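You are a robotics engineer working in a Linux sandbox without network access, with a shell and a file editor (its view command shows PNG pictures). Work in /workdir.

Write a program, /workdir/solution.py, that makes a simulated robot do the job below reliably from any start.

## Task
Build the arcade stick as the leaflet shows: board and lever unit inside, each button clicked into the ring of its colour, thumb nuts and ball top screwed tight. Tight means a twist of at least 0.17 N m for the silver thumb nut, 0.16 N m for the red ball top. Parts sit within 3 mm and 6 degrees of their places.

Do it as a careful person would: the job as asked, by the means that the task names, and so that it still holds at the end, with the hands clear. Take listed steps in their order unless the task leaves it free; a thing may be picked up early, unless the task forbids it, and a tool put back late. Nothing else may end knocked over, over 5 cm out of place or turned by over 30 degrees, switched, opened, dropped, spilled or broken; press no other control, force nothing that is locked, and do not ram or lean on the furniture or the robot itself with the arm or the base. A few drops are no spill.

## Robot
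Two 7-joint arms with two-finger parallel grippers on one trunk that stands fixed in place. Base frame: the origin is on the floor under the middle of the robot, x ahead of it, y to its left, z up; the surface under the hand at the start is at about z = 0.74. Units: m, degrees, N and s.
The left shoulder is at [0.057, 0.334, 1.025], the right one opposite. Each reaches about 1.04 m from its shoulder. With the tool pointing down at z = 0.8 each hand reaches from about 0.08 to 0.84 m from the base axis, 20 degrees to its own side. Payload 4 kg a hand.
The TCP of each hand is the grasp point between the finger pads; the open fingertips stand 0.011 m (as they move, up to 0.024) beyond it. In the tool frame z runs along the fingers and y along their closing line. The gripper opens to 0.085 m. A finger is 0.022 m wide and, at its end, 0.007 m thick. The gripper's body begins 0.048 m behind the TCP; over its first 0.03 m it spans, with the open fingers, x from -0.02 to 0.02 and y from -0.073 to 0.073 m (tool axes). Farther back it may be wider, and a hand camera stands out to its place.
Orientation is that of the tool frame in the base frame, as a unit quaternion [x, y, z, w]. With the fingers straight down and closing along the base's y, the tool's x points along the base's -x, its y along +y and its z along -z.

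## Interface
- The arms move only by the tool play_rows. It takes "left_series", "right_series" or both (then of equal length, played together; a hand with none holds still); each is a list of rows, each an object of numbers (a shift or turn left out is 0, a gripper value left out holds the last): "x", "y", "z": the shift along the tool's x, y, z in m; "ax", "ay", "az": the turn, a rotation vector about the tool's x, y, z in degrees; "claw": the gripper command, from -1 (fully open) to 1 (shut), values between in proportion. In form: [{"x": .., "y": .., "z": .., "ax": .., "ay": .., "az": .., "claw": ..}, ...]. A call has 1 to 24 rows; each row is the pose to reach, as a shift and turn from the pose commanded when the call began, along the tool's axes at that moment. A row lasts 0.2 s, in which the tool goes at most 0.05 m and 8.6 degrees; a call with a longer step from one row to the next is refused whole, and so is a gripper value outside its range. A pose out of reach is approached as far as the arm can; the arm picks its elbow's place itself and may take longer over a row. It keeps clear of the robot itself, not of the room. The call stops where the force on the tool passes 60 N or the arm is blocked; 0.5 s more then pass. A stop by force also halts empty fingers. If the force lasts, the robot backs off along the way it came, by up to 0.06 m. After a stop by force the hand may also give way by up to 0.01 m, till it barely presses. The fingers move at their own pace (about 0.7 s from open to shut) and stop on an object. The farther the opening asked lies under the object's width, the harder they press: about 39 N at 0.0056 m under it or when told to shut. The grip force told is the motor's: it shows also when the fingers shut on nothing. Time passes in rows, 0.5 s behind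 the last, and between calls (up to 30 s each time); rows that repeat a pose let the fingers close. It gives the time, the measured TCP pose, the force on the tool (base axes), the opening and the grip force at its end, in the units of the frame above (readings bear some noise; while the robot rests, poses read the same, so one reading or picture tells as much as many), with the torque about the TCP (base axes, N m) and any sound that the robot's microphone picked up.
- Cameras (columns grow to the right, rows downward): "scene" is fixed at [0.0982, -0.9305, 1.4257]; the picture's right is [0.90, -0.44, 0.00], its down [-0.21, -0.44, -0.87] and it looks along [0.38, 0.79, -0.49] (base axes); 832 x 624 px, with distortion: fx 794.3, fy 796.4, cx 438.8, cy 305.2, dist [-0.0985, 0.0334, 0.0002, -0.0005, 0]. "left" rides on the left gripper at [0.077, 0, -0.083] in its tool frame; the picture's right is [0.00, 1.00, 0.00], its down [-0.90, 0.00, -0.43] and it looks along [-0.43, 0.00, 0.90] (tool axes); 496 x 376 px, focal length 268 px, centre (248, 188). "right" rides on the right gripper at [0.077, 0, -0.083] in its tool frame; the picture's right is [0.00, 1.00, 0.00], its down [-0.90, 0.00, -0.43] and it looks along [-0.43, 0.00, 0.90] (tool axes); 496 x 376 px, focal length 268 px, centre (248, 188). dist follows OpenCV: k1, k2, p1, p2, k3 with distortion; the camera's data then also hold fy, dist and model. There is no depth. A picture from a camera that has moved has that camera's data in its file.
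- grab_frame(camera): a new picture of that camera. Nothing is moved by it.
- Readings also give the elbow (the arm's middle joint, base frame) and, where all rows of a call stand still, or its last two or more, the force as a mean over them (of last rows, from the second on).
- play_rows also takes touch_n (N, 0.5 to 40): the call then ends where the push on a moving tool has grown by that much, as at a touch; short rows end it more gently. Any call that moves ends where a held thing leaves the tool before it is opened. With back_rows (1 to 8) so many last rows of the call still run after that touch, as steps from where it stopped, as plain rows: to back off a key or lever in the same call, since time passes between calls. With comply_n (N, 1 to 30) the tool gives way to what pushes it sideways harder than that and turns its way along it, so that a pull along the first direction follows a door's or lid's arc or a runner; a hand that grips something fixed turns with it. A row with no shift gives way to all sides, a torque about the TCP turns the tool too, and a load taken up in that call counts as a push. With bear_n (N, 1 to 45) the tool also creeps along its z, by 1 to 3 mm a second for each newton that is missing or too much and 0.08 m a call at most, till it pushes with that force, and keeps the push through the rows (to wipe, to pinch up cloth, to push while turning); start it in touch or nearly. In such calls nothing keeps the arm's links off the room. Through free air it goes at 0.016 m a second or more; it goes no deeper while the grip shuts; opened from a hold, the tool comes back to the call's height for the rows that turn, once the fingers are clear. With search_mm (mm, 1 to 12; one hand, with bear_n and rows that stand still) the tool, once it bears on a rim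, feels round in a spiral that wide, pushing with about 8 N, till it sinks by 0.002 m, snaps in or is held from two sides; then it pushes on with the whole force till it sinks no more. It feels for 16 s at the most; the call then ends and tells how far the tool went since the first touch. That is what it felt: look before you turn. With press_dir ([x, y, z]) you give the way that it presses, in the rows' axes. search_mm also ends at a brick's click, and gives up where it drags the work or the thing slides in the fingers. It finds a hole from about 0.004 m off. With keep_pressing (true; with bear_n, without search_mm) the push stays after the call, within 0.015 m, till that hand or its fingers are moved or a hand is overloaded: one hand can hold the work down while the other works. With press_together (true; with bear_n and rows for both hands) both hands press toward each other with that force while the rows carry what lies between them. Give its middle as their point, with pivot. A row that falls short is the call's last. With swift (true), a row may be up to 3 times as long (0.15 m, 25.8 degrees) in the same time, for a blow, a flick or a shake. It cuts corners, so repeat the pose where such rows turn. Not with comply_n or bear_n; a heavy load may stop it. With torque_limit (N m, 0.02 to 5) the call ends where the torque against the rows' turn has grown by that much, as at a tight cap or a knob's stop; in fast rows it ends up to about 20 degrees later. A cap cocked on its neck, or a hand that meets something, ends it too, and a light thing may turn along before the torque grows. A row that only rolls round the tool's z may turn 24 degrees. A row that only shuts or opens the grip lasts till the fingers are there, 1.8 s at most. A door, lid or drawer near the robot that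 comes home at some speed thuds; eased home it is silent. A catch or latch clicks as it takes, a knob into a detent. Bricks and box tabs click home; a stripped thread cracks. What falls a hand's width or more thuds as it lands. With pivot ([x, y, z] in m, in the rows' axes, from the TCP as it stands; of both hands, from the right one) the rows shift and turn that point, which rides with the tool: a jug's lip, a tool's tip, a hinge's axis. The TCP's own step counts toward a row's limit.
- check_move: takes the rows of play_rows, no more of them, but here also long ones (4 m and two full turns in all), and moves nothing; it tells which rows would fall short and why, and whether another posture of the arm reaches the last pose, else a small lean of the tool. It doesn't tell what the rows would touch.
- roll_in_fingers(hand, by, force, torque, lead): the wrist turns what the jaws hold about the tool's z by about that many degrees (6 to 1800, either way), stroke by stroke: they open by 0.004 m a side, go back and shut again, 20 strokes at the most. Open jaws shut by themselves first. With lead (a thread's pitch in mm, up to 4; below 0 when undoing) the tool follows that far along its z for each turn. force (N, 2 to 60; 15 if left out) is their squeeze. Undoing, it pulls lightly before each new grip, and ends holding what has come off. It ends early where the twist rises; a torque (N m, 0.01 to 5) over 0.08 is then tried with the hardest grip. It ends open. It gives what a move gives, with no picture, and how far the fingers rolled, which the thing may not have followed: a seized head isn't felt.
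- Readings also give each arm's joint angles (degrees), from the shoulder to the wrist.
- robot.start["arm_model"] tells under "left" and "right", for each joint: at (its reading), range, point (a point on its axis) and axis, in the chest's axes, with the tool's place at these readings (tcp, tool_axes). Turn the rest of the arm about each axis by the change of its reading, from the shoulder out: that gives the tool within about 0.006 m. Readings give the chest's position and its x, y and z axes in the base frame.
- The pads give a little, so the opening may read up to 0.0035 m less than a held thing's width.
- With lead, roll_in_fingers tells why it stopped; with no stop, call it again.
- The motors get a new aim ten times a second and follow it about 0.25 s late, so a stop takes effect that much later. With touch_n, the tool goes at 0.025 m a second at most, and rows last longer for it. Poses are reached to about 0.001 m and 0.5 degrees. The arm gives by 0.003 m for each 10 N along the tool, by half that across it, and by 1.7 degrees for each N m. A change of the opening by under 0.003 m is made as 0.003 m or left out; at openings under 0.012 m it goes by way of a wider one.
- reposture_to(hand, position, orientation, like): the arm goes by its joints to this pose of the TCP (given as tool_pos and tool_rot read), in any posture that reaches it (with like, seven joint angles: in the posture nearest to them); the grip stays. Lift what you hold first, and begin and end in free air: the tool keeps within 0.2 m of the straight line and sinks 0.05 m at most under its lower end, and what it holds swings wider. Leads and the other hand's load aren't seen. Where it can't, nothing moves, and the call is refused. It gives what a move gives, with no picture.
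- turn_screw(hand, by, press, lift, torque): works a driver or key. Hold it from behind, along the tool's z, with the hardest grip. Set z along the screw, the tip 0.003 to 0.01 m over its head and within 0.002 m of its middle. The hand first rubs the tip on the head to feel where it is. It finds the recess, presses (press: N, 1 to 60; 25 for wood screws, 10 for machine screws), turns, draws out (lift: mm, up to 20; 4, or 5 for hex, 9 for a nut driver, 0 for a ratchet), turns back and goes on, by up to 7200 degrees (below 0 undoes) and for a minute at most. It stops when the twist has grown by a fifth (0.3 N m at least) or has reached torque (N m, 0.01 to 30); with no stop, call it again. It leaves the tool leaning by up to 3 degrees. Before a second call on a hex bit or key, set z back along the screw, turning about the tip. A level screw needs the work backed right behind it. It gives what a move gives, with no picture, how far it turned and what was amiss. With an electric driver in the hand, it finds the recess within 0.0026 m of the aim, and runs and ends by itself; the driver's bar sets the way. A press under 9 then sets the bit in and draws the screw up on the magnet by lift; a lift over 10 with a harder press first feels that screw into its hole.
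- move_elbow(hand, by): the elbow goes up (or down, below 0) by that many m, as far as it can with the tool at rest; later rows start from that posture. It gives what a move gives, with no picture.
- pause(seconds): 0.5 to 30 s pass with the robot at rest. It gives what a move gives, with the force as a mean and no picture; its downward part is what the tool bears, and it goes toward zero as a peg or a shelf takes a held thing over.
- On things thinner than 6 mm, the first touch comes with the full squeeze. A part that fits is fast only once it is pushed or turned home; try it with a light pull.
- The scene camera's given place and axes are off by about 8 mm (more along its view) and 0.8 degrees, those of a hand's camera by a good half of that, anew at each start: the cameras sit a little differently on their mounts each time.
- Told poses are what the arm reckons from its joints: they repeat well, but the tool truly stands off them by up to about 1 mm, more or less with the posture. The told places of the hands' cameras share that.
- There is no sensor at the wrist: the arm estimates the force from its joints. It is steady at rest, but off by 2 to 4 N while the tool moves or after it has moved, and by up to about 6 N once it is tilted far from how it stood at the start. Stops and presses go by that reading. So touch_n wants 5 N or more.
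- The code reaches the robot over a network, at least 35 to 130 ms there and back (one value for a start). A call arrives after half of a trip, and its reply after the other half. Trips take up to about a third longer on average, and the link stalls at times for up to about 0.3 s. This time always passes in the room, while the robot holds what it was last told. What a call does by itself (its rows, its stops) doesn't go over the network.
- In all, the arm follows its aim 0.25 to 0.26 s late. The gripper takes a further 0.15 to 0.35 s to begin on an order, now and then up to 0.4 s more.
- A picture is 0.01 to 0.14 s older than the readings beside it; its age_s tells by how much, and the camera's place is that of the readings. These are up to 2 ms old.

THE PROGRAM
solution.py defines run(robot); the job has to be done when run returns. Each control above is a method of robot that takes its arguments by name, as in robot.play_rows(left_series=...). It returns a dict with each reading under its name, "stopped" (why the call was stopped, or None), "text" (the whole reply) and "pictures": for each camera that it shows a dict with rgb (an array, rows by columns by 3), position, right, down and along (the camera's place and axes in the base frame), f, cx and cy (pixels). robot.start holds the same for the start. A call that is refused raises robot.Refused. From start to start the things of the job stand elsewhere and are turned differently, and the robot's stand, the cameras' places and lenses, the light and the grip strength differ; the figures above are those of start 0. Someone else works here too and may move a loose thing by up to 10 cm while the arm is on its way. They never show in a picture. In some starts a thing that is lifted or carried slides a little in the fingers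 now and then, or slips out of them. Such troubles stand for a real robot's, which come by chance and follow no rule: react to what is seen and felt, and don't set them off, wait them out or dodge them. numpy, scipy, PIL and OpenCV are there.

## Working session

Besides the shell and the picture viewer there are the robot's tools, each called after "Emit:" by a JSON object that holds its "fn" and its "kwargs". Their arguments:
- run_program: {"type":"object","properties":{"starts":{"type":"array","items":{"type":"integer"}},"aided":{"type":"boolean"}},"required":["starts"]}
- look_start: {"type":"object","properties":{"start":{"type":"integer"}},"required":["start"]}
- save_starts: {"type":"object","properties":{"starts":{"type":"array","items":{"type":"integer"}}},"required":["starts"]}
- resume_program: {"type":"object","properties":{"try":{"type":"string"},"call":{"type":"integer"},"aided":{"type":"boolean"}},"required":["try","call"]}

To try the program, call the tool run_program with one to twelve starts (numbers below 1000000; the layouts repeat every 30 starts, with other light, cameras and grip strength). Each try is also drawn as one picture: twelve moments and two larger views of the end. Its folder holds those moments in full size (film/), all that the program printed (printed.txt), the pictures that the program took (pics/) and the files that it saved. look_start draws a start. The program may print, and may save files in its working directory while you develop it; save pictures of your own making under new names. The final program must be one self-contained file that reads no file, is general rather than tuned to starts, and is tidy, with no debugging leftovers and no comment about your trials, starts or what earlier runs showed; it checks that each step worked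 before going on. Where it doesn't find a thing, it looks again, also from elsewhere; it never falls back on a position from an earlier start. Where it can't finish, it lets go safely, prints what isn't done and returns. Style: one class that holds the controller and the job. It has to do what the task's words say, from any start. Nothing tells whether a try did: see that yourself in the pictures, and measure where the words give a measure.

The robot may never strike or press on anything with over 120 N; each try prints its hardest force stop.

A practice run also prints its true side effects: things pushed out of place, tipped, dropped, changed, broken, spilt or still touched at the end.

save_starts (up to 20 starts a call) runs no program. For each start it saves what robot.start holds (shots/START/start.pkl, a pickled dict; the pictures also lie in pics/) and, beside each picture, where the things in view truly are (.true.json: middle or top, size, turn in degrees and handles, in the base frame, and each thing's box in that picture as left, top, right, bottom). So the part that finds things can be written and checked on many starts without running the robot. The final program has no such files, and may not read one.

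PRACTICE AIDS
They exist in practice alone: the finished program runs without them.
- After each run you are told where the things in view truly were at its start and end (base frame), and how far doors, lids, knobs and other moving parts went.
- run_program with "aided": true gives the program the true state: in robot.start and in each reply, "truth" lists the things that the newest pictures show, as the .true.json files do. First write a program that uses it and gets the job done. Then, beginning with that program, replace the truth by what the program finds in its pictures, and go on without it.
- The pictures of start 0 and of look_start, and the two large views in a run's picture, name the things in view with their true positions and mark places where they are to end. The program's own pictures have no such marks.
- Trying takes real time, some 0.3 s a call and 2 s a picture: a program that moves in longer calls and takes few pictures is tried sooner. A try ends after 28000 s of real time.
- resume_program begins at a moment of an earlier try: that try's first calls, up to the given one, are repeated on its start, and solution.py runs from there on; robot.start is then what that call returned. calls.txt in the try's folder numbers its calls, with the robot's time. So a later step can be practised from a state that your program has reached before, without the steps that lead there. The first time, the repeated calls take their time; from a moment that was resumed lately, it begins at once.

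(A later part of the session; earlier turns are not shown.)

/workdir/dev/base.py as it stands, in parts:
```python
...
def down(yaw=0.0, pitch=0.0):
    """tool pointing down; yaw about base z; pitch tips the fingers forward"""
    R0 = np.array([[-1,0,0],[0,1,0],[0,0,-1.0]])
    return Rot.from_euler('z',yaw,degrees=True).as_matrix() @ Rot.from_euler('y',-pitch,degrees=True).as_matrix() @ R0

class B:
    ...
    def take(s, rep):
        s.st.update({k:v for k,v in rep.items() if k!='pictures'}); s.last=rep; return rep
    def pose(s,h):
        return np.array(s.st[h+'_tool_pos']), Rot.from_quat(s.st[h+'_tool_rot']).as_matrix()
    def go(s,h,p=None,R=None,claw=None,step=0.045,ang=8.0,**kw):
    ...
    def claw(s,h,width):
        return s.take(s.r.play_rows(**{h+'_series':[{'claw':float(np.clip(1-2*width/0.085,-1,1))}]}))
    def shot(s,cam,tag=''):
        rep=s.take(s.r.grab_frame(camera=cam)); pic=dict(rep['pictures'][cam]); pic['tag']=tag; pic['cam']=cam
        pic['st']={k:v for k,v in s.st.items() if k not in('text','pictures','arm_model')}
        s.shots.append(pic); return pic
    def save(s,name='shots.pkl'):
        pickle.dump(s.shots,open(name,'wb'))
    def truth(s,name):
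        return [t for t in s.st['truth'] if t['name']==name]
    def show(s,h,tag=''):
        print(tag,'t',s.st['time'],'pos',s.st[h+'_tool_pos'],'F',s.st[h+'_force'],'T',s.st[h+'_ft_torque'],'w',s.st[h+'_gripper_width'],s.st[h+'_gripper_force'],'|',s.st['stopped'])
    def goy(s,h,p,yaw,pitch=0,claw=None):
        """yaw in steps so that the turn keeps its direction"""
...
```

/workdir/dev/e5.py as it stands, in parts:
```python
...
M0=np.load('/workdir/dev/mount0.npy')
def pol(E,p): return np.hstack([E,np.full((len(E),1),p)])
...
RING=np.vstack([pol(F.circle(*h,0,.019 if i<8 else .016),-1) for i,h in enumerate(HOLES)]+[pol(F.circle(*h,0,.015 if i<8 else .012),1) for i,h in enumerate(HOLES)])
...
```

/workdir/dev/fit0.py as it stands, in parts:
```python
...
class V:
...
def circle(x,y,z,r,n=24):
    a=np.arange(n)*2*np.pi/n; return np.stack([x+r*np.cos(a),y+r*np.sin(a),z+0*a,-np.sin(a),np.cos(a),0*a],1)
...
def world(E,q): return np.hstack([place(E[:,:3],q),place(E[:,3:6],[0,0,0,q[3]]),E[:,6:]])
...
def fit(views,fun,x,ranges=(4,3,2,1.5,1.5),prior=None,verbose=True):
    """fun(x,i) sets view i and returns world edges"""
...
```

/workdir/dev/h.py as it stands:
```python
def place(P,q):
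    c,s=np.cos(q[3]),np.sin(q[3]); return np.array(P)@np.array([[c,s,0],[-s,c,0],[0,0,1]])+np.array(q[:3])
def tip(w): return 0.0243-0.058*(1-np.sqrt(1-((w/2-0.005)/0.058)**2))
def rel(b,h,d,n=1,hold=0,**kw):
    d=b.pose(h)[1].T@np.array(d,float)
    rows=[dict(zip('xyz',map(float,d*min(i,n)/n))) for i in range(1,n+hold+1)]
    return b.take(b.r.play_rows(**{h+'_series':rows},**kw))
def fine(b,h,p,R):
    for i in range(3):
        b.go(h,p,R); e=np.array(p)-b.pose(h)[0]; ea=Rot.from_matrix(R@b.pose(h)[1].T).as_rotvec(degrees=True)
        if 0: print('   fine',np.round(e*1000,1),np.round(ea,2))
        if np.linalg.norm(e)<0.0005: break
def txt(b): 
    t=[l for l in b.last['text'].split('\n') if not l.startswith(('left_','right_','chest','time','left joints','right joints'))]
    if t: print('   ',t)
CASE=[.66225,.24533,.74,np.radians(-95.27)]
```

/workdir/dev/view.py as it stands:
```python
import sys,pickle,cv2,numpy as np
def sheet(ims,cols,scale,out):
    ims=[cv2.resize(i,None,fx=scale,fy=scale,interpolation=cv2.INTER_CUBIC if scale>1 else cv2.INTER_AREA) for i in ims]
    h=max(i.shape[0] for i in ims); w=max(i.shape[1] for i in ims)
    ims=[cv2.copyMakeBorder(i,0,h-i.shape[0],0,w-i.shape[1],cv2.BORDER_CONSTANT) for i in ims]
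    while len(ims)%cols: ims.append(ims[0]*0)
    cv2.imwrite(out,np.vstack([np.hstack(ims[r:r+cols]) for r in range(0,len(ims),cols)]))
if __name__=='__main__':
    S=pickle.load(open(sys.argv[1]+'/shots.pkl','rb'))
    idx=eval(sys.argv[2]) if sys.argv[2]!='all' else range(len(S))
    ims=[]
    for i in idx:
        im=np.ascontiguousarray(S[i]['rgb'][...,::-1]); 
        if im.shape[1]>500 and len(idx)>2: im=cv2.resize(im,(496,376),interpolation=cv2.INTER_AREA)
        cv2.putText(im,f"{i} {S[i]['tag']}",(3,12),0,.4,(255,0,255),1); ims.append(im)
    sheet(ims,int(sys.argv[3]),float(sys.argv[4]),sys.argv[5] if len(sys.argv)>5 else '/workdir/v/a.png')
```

View /workdir/v/a.png

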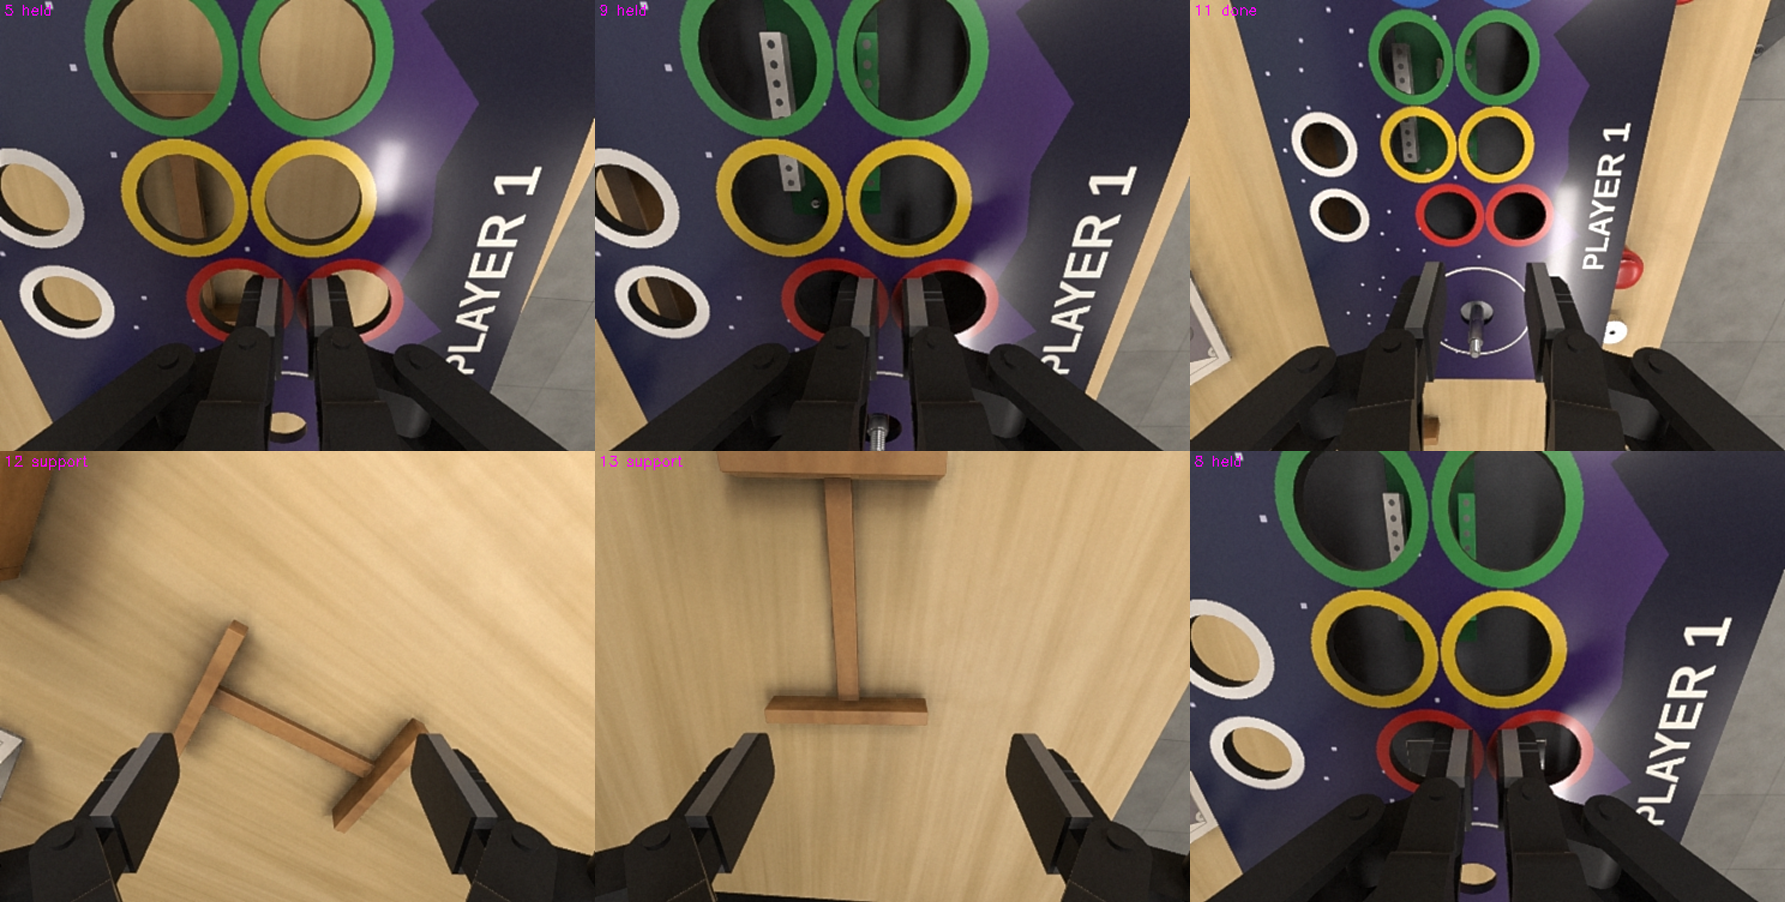

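```bash
cd /workdir; python3 - <<'EOF'
s=open('/workdir/dev/e5.py').read()
open('/workdir/dev/h.py','a').write(s.split('def run(')[0]+'''
def see(b,h,tag=''):
    b.take(b.r.pause(seconds=.5)); return F.V(b.shot(h,tag),M0)
''')
EOF
cat > dev/e6.py <<'EOF'
def run(robot):
    b=B(robot); h='left'; b.yaw={'left':90}
    b.goy(h,[.61,.24,.87],85); v=see(b,h)
    q=F.fit([v],lambda x,i:F.world(RING,x),[.6096,.2468,.797,np.radians(-95.1)],ranges=(3,2,1.5)); print(q,np.degrees(q[3]))
    b.goy(h,[.501,.394,.87],85); b.goy(h,[.501,.394,.80],85); v=see(b,h,'nut')
    n=F.fit([v],lambda x,i:np.vstack([pol(F.circle(x[0],x[1],.7527,.0125),0),pol(F.circle(x[0],x[1],.7527,.0026,16),1)]),[.501,.394]); print(n)
    b.claw(h,.04); z=.74+.004+tip(.025); fine(b,h,[*n,z],down(85)); b.claw(h,.020); b.show(h,'grip'); zg=b.pose(h)[0][2]
    b.go(h,[*n,.87]); see(b,h,'held')
    S=place([-.123,-.078,0],q); b.goy(h,[S[0],S[1],.87],85)
    fine(b,h,[S[0],S[1],zg+.068+.003],down(85)); see(b,h,'over'); b.show(h); print(S)
    for i in range(8):
        rel(b,h,[0,0,-0.0015],2,2); b.show(h,f'z {b.pose(h)[0][2]-zg:.4f}'); txt(b)
        if b.st[h+'_force'][2]>5: break
    see(b,h,'on')
    for i in range(4):
        t=time.time(); b.take(robot.roll_in_fingers(hand=h,by=720,lead=0.8,torque=0.25)); b.show(h,f'z {b.pose(h)[0][2]-zg:.4f} {time.time()-t:.1f}s'); txt(b); see(b,h,'roll')
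        print([t for t in b.truth('silver thumb nut') if t['centre'][2]>.76], b.st[h+'_joint angles'])
    b.save()
EOF
cat dev/base.py dev/h.py dev/e6.py > solution.py
```

```text
(no output)
```

Emit:
{"fn": "resume_program", "kwargs": {"try": "runs/008_start0", "call": 166, "aided": true}}

```text
start 0: the program ran to its end; ended at 262 s after 42 calls; force stops 2, the hardest at 80 N; side effects: none; picture: runs/009_start0/film.png
truly, at the start (base frame, m): arcade stick case middle [0.662, 0.246, 0.774], turned -95.0 degrees; encoder board middle [0.542, 0.486, 0.745], turned 58.0 degrees; lever unit middle [0.551, 0.667, 0.78], turned -63.0 degrees; top panel middle [0.732, 0.568, 0.764], turned -90.0 degrees; shaft cover middle [0.524, 0.012, 0.754], turned -73.0 degrees; dust washer middle [0.688, -0.016, 0.754], turned -90.0 degrees; silver thumb nut middle [0.501, 0.394, 0.746], turned 180.0 degrees; silver thumb nut middle [0.498, 0.074, 0.746], turned 87.0 degrees; silver thumb nut middle [0.479, 0.028, 0.746], turned -56.0 degrees; silver thumb nut middle [0.679, 0.07, 0.746], turned 117.0 degrees; red arcade button middle [0.532, 0.321, 0.755], turned 169.0 degrees; yellow arcade button middle [0.426, -0.041, 0.755], turned 93.0 degrees; green arcade button middle [0.636, -0.278, 0.755], turned -26.0 degrees; blue arcade button middle [0.538, -0.034, 0.755], turned 177.0 degrees; red arcade button middle [0.501, 0.143, 0.755], turned 158.0 degrees; yellow arcade button middle [0.491, -0.264, 0.755], turned 13.0 degrees
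truly, at the end (base frame, m): arcade stick case middle [0.612, 0.247, 0.774], turned -96.0 degrees; lever unit middle [0.611, 0.325, 0.79], turned -96.0 degrees; top panel middle [0.611, 0.247, 0.794], turned -95.0 degrees; shaft cover middle [0.524, 0.012, 0.754], turned -73.0 degrees; dust washer middle [0.688, -0.016, 0.754], turned -90.0 degrees; silver thumb nut middle [0.501, 0.394, 0.746], turned 180.0 degrees; silver thumb nut middle [0.498, 0.074, 0.746], turned 87.0 degrees; silver thumb nut middle [0.479, 0.028, 0.746], turned -56.0 degrees; silver thumb nut middle [0.679, 0.07, 0.746], turned 117.0 degrees; red arcade button middle [0.503, 0.323, 0.755], turned 163.0 degrees; yellow arcade button middle [0.426, -0.041, 0.755], turned 93.0 degrees; green arcade button middle [0.636, -0.278, 0.755], turned -26.0 degrees; blue arcade button middle [0.538, -0.034, 0.755], turned 177.0 degrees; red arcade button middle [0.488, 0.144, 0.755], turned 162.0 degrees; yellow arcade button middle [0.491, -0.264, 0.755], turned 13.0 degrees; green arcade button middle [0.665, -0.117, 0.755], turned 12.0 degrees
79658859]
z 0.0699 t 229.6 pos [0.5445, 0.3767, 0.8598] F [2.2, 1.4, 0.8] T [-0.27, 0.32, 0.05] w 0.031 23.8 | None
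    ['stops so far: 2, the hardest at 80 N']
z 0.0679 t 231.0 pos [0.5445, 0.3767, 0.8578] F [1.8, -0.1, 0.7] T [0.01, 0.29, 0.11] w 0.031 23.4 | None
    ['stops so far: 2, the hardest at 80 N']
z 0.0666 t 232.5 pos [0.544, 0.3772, 0.8565] F [2.4, 0.7, -0.2] T [-0.13, 0.42, 0.08] w 0.031 23.4 | None
    ['stops so far: 2, the hardest at 80 N']
z 0.0646 t 233.9 pos [0.5439, 0.3772, 0.8545] F [1.5, 1.1, -0.1] T [-0.13, 0.33, 0.16] w 0.031 23.4 | None
    ['stops so far: 2, the hardest at 80 N']
z 0.0633 t 235.4 pos [0.5443, 0.3774, 0.8532] F [1.9, 0.6, 1.1] T [-0.1, 0.42, 0.17] w 0.031 23.5 | None
    ['stops so far: 2, the hardest at 80 N']
z 0.0614 t 236.9 pos [0.5442, 0.3774, 0.8513] F [1.2, 0.9, 0.4] T [-0.23, 0.31, 0.24] w 0.031 23.7 | None
    ['stops so far: 2, the hardest at 80 N']
z 0.0606 t 238.4 pos [0.544, 0.3776, 0.8505] F [1.3, -0.2, 0.0] T [0.06, 0.26, 0.19] w 0.031 23.8 | None
    ['stops so far: 2, the hardest at 80 N']
z 0.0583 t 239.8 pos [0.5441, 0.3775, 0.8482] F [0.6, 0.6, -0.6] T [-0.07, 0.22, 0.21] w 0.031 23.6 | None
    ['stops so far: 2, the hardest at 80 N']
z 0.0584 8.0s t 250.5 pos [0.5442, 0.3775, 0.8483] F [0.6, 0.6, -0.5] T [-0.06, 0.2, 0.2] w 0.031 23.3 | the jaws are shut, and hold nothing
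    ['stops so far: 2, the hardest at 80 N', 'fingers rolled: 0.0', 'strokes: 0', 'stopped: the jaws are shut, and hold nothing']
[] [-38.9, 51.5, -59.4, 93.6, 48.5, 63.7, 61.1]
z 0.0584 1.7s t 254.0 pos [0.5442, 0.3775, 0.8483] F [0.5, 0.6, -0.6] T [-0.06, 0.18, 0.18] w 0.031 23.5 | the jaws are shut, and hold nothing
    ['stops so far: 2, the hardest at 80 N', 'fingers rolled: 0.0', 'strokes: 0', 'stopped: the jaws are shut, and hold nothing']
[] [-38.9, 51.5, -59.4, 93.6, 48.5, 63.7, 61.1]
z 0.0584 1.6s t 257.5 pos [0.5442, 0.3775, 0.8483] F [0.5, 0.6, -0.6] T [-0.08, 0.19, 0.19] w 0.031 23.8 | the jaws are shut, and hold nothing
    ['stops so far: 2, the hardest at 80 N', 'fingers rolled: 0.0', 'strokes: 0', 'stopped: the jaws are shut, and hold nothing']
[] [-38.9, 51.5, -59.4, 93.6, 48.5, 63.7, 61.1]
z 0.0584 1.7s t 261.0 pos [0.5442, 0.3775, 0.8483] F [0.5, 0.7, -0.6] T [-0.08, 0.19, 0.19] w 0.031 23.9 | the jaws are shut, and hold nothing
    ['stops so far: 2, the hardest at 80 N', 'fingers rolled: 0.0', 'strokes: 0', 'stopped: the jaws are shut, and hold nothing']
[] [-38.9, 51.5, -59.4, 93.6, 48.5, 63.7, 61.1]
```

```bash
cd /workdir; ls runs; head -12 runs/009_start0/printed.txt | cut -c1-220; python3 dev/view.py runs/009_start0 "[0,1,2,3]" 4 0.9 v/a.png
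```

```text
003_start9
004_start0
005_start0
006_start0
007_start0
008_start0
009_start0
n 425 mad 0.226
[ 0.61031364  0.24720559  0.79658859 -1.66429823] -95.35726419062503
n 40 mad 0.173
[0.50058402 0.39330938]
STOP stopped in row 2 (left hand): the force on the tool passed its limit at 79 N (the readings are from after the stop); the commanded pose is now the measured one
STOP stopped in row 2 (left hand): the force on the tool passed its limit at 80 N (the readings are from after the stop); the commanded pose is now the measured one
grip t 221.4 pos [0.5163, 0.392, 0.7899] F [9.7, 2.1, 39.2] T [-0.19, -0.95, 0.16] w 0.032 22.5 | None
 t 227.9 pos [0.5443, 0.3767, 0.8608] F [1.9, 1.6, 0.0] T [-0.31, 0.28, 0.09] w 0.031 23.8 | None
[0.54413833 0.37695083 0.79658859]
z 0.0699 t 229.6 pos [0.5445, 0.3767, 0.8598] F [2.2, 1.4, 0.8] T [-0.27, 0.32, 0.05] w 0.031 23.8 | None
    ['stops so far: 2, the hardest at 80 N']
z 0.0679 t 231.0 pos [0.5445, 0.3767, 0.8578] F [1.8, -0.1, 0.7] T [0.01, 0.29, 0.11] w 0.031 23.4 | None
```

View /workdir/v/a.png

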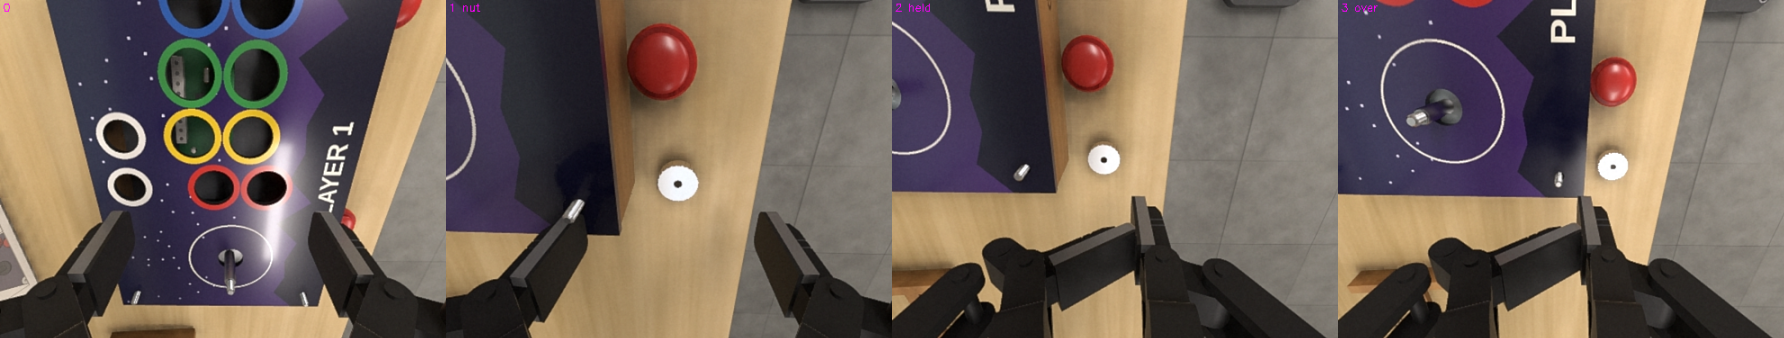

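```bash
cd /workdir
sed -i 's/b.goy(h,\[.501,.394,.87\],85); b.goy(h,\[.501,.394,.80\],85)/b.goy(h,[.501,.394,.87],-5); b.goy(h,[.495,.394,.80],-5)/; s/fine(b,h,\[\*n,z\],down(85))/fine(b,h,[*n,z],down(-5))/' dev/e6.py; cat dev/base.py dev/h.py dev/e6.py > solution.py
```

```text
(no output)
```

Emit:
{"fn": "resume_program", "kwargs": {"try": "runs/008_start0", "call": 166, "aided": true}}

```text
start 0: the program ran to its end; ended at 438 s after 41 calls; force stops 0; side effects: none; picture: runs/010_start0/film.png
truly, at the start (base frame, m): arcade stick case middle [0.662, 0.246, 0.774], turned -95.0 degrees; encoder board middle [0.542, 0.486, 0.745], turned 58.0 degrees; lever unit middle [0.551, 0.667, 0.78], turned -63.0 degrees; top panel middle [0.732, 0.568, 0.764], turned -90.0 degrees; shaft cover middle [0.524, 0.012, 0.754], turned -73.0 degrees; dust washer middle [0.688, -0.016, 0.754], turned -90.0 degrees; silver thumb nut middle [0.501, 0.394, 0.746], turned 180.0 degrees; silver thumb nut middle [0.498, 0.074, 0.746], turned 87.0 degrees; silver thumb nut middle [0.479, 0.028, 0.746], turned -56.0 degrees; silver thumb nut middle [0.679, 0.07, 0.746], turned 117.0 degrees; red arcade button middle [0.532, 0.321, 0.755], turned 169.0 degrees; yellow arcade button middle [0.426, -0.041, 0.755], turned 93.0 degrees; green arcade button middle [0.636, -0.278, 0.755], turned -26.0 degrees; blue arcade button middle [0.538, -0.034, 0.755], turned 177.0 degrees; red arcade button middle [0.501, 0.143, 0.755], turned 158.0 degrees; yellow arcade button middle [0.491, -0.264, 0.755], turned 13.0 degrees
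truly, at the end (base frame, m): arcade stick case middle [0.611, 0.247, 0.774], turned -95.0 degrees; lever unit middle [0.61, 0.325, 0.79], turned -95.0 degrees; top panel middle [0.61, 0.247, 0.794], turned -95.0 degrees; shaft cover middle [0.524, 0.012, 0.754], turned -73.0 degrees; dust washer middle [0.688, -0.016, 0.754], turned -90.0 degrees; silver thumb nut middle [0.545, 0.377, 0.803], turned -100.0 degrees; silver thumb nut middle [0.498, 0.074, 0.746], turned 87.0 degrees; silver thumb nut middle [0.479, 0.028, 0.746], turned -56.0 degrees; silver thumb nut middle [0.679, 0.07, 0.746], turned 117.0 degrees; red arcade button middle [0.503, 0.323, 0.755], turned 163.0 degrees; yellow arcade button middle [0.426, -0.041, 0.755], turned 93.0 degrees; green arcade button middle [0.636, -0.278, 0.755], turned -26.0 degrees; blue arcade button middle [0.538, -0.034, 0.755], turned 177.0 degrees; red arcade button middle [0.488, 0.144, 0.755], turned 162.0 degrees; yellow arcade button middle [0.491, -0.264, 0.755], turned 13.0 degrees; green arcade button middle [0.665, -0.117, 0.755], turned 12.0 degrees
os [0.5438, 0.3774, 0.8391] F [1.2, 0.6, -0.8] T [-0.15, 0.34, 0.07] w 0.0248 25.6 | None
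[0.54414455 0.37695904 0.79658731]
z 0.0705 t 228.2 pos [0.5439, 0.3773, 0.8382] F [1.7, -0.1, -1.6] T [0.0, 0.36, 0.14] w 0.0248 25.1 | None
z 0.0684 t 229.7 pos [0.5439, 0.3773, 0.8361] F [2.2, 0.6, -0.3] T [0.01, 0.31, 0.16] w 0.0248 26.2 | None
z 0.0675 t 231.1 pos [0.5442, 0.3775, 0.8352] F [1.9, -0.1, 0.0] T [0.07, 0.23, 0.17] w 0.0248 25.4 | None
z 0.0649 t 232.6 pos [0.5444, 0.3773, 0.8326] F [1.0, 0.8, -0.5] T [-0.09, 0.02, 0.25] w 0.0248 25.5 | None
z 0.0644 t 234.0 pos [0.5443, 0.3772, 0.8321] F [3.2, -0.3, 0.5] T [-0.08, 0.1, 0.2] w 0.0248 26.3 | None
z 0.0628 t 235.5 pos [0.5446, 0.3773, 0.8305] F [3.8, -1.2, 2.1] T [0.06, 0.17, 0.29] w 0.0248 25.6 | None
z 0.0620 t 236.9 pos [0.5446, 0.3772, 0.8297] F [3.9, -0.7, 3.2] T [-0.14, 0.23, 0.26] w 0.0248 25.1 | None
z 0.0620 t 238.4 pos [0.5446, 0.3772, 0.8297] F [3.4, -0.6, 5.1] T [-0.13, 0.23, 0.24] w 0.0248 25.2 | None
z 0.0604 128.0s t 299.1 pos [0.5446, 0.3777, 0.8281] F [0.0, 1.3, -1.7] T [-0.14, -0.05, -0.05] w 0.0371 0.2 | None
    ['fingers rolled: 720.0', 'strokes: 6']
[{'name': 'silver thumb nut', 'centre': [0.545, 0.377, 0.807], 'size': [0.025, 0.025, 0.013], 'yaw': -84.0, 'tilt': 0, 'foot_top_z': [0.8, 0.813]}] [-25.5, 42.7, -32.7, 95.5, 29.7, 49.9, 75.1]
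z 0.0591 128.4s t 360.2 pos [0.5442, 0.3771, 0.8268] F [0.3, 1.7, 1.1] T [-0.13, 0.06, 0.22] w 0.0371 0.0 | None
    ['fingers rolled: 720.0', 'strokes: 6']
[{'name': 'silver thumb nut', 'centre': [0.545, 0.377, 0.805], 'size': [0.025, 0.025, 0.013], 'yaw': -73.0, 'tilt': 0, 'foot_top_z': [0.799, 0.812]}] [-22.1, 40.9, -27.0, 96.9, 25.8, 46.9, 78.5]
z 0.0576 137.0s t 420.3 pos [0.5439, 0.3763, 0.8253] F [2.9, 0.2, -0.4] T [-0.12, 0.53, 0.16] w 0.0353 0.1 | None
    ['fingers rolled: 720.0', 'strokes: 6']
[{'name': 'silver thumb nut', 'centre': [0.545, 0.377, 0.803], 'size': [0.025, 0.025, 0.013], 'yaw': -74.0, 'tilt': 0, 'foot_top_z': [0.797, 0.81]}] [-21.3, 40.4, -25.6, 97.7, 24.9, 45.4, 79.8]
z 0.0579 29.0s t 436.5 pos [0.5439, 0.3768, 0.8256] F [0.9, -0.8, -0.4] T [0.2, 0.4, 0.13] w 0.0353 0.0 | the twist at the wrist rose to the torque asked for
    ['fingers rolled: 41.0', 'strokes: 2', 'stopped: the twist at the wrist rose to the torque asked for']
[{'name': 'silver thumb nut', 'centre': [0.545, 0.377, 0.803], 'size': [0.025, 0.025, 0.013], 'yaw': -100.0, 'tilt': 0, 'foot_top_z': [0.797, 0.81]}] [-18.5, 39.6, -20.8, 97.6, 20.3, 44.7, 65.4]
```

```bash
cd /workdir
tail -12 runs/010_start0/calls.txt; cat > dev/e7.py <<'EOF'
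def turn(b,h,deg,n=1,hold=0,dz=0,**kw):
    return b.take(b.r.play_rows(**{h+'_series':[dict(az=deg*min(i,n)/n,z=dz*min(i,n)/n) for i in range(1,n+hold+1)]},**kw))
def run(robot):
    b=B(robot); h='left'
    nut=lambda: [(t['yaw'],t['centre']) for t in b.truth('silver thumb nut') if t['centre'][2]>.76]
    turn(b,h,-40,2); turn(b,h,10,3); b.show(h,'free'); turn(b,h,10,3,2); b.show(h,'free'); b.claw(h,0); b.show(h,'grip')
    for i in range(14):
        t=time.time(); turn(b,h,5,1,2); b.shot(h); print(i,'Tz',b.st['left_ft_torque'][2],'J7',b.st['left_joint angles'][6],'yaw',round(np.degrees(np.arctan2(-b.pose(h)[1][1,0],-b.pose(h)[1][0,0])),1),nut(),b.truth('arcade stick case')[0]['yaw'],round(time.time()-t,1)); txt(b)
    b.claw(h,.036); b.show(h,'open')
EOF
cat dev/base.py dev/h.py dev/e7.py > solution.py
```

```text
196 299.1 s roll_in_fingers
197 300.3 s pause
198 300.4 s grab_frame
199 360.2 s roll_in_fingers
200 361.3 s pause
201 361.5 s grab_frame
202 420.3 s roll_in_fingers
203 421.5 s pause
204 421.6 s grab_frame
205 436.5 s roll_in_fingers
206 437.6 s pause
207 437.8 s grab_frame
```

Emit:
{"fn": "resume_program", "kwargs": {"try": "runs/010_start0", "call": 204, "aided": true}}

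```text
start 0: the program ran to its end; ended at 449 s after 33 calls; force stops 0; side effects: none; picture: runs/011_start0/film.png
truly, at the start (base frame, m): arcade stick case middle [0.662, 0.246, 0.774], turned -95.0 degrees; encoder board middle [0.542, 0.486, 0.745], turned 58.0 degrees; lever unit middle [0.551, 0.667, 0.78], turned -63.0 degrees; top panel middle [0.732, 0.568, 0.764], turned -90.0 degrees; shaft cover middle [0.524, 0.012, 0.754], turned -73.0 degrees; dust washer middle [0.688, -0.016, 0.754], turned -90.0 degrees; silver thumb nut middle [0.501, 0.394, 0.746], turned 180.0 degrees; silver thumb nut middle [0.498, 0.074, 0.746], turned 87.0 degrees; silver thumb nut middle [0.479, 0.028, 0.746], turned -56.0 degrees; silver thumb nut middle [0.679, 0.07, 0.746], turned 117.0 degrees; red arcade button middle [0.532, 0.321, 0.755], turned 169.0 degrees; yellow arcade button middle [0.426, -0.041, 0.755], turned 93.0 degrees; green arcade button middle [0.636, -0.278, 0.755], turned -26.0 degrees; blue arcade button middle [0.538, -0.034, 0.755], turned 177.0 degrees; red arcade button middle [0.501, 0.143, 0.755], turned 158.0 degrees; yellow arcade button middle [0.491, -0.264, 0.755], turned 13.0 degrees
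truly, at the end (base frame, m): arcade stick case middle [0.611, 0.247, 0.774], turned -95.0 degrees; encoder board middle [0.62, 0.198, 0.76], turned -95.0 degrees; lever unit middle [0.61, 0.325, 0.79], turned -95.0 degrees; top panel middle [0.61, 0.247, 0.794], turned -95.0 degrees; shaft cover middle [0.524, 0.012, 0.754], turned -73.0 degrees; dust washer middle [0.688, -0.016, 0.754], turned -90.0 degrees; silver thumb nut middle [0.545, 0.377, 0.803], turned -121.0 degrees; silver thumb nut middle [0.498, 0.074, 0.746], turned 87.0 degrees; silver thumb nut middle [0.479, 0.028, 0.746], turned -56.0 degrees; silver thumb nut middle [0.679, 0.07, 0.746], turned 117.0 degrees; red arcade button middle [0.503, 0.323, 0.755], turned 163.0 degrees; yellow arcade button middle [0.426, -0.041, 0.755], turned 93.0 degrees; green arcade button middle [0.636, -0.278, 0.755], turned -26.0 degrees; blue arcade button middle [0.538, -0.034, 0.755], turned 177.0 degrees; red arcade button middle [0.488, 0.144, 0.755], turned 162.0 degrees; yellow arcade button middle [0.491, -0.264, 0.755], turned 13.0 degrees
free t 424.0 pos [0.5439, 0.3761, 0.8257] F [0.4, 1.2, -0.6] T [-0.15, 0.06, 0.13] w 0.0353 0.0 | None
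free t 425.7 pos [0.5434, 0.3761, 0.8254] F [0.7, -0.4, 0.3] T [0.07, 0.15, -0.01] w 0.0353 0.0 | None
grip t 427.1 pos [0.5439, 0.3763, 0.8254] F [1.4, -0.3, 1.6] T [0.11, 0.03, 0.08] w 0.0252 38.8 | None
0 Tz 0.06 J7 80.4 yaw 99.3 [(-78.0, [0.545, 0.377, 0.803])] -95.0 3.9
    ['taken']
1 Tz 0.14 J7 84.2 yaw 94.3 [(-83.0, [0.545, 0.377, 0.803])] -95.0 3.8
    ['taken']
2 Tz 0.14 J7 88.2 yaw 89.4 [(-88.0, [0.545, 0.377, 0.803])] -95.0 4.3
    ['taken']
3 Tz 0.18 J7 92.0 yaw 84.3 [(-93.0, [0.545, 0.377, 0.803])] -95.0 3.6
    ['taken']
4 Tz 0.17 J7 95.5 yaw 79.4 [(-97.0, [0.545, 0.377, 0.803])] -95.0 4.0
    ['taken']
5 Tz 0.15 J7 99.6 yaw 74.3 [(-97.0, [0.545, 0.377, 0.803])] -95.0 3.8
    ['taken']
6 Tz 0.07 J7 104.0 yaw 69.0 [(-97.0, [0.545, 0.377, 0.803])] -95.0 3.6
    ['taken']
7 Tz -0.12 J7 107.9 yaw 63.9 [(-97.0, [0.545, 0.377, 0.803])] -95.0 4.2
    ['taken']
8 Tz 0.28 J7 111.5 yaw 59.4 [(-99.0, [0.545, 0.377, 0.803])] -95.0 4.3
    ['taken']
9 Tz 0.21 J7 115.3 yaw 54.4 [(-103.0, [0.545, 0.377, 0.803])] -95.0 3.8
    ['taken']
10 Tz 0.22 J7 119.1 yaw 49.7 [(-107.0, [0.545, 0.377, 0.803])] -95.0 4.9
    ['taken']
11 Tz 0.32 J7 123.2 yaw 44.6 [(-112.0, [0.545, 0.377, 0.803])] -95.0 4.6
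    ['taken']
12 Tz 0.48 J7 127.0 yaw 39.6 [(-116.0, [0.545, 0.377, 0.803])] -95.0 4.5
    ['taken']
13 Tz 0.4 J7 132.5 yaw 34.7 [(-121.0, [0.545, 0.377, 0.803])] -95.0 4.8
    ['taken']
open t 448.8 pos [0.5443, 0.3764, 0.8253] F [1.0, -0.1, -0.3] T [-0.01, 0.21, 0.07] w 0.0364 0.0 | None
```

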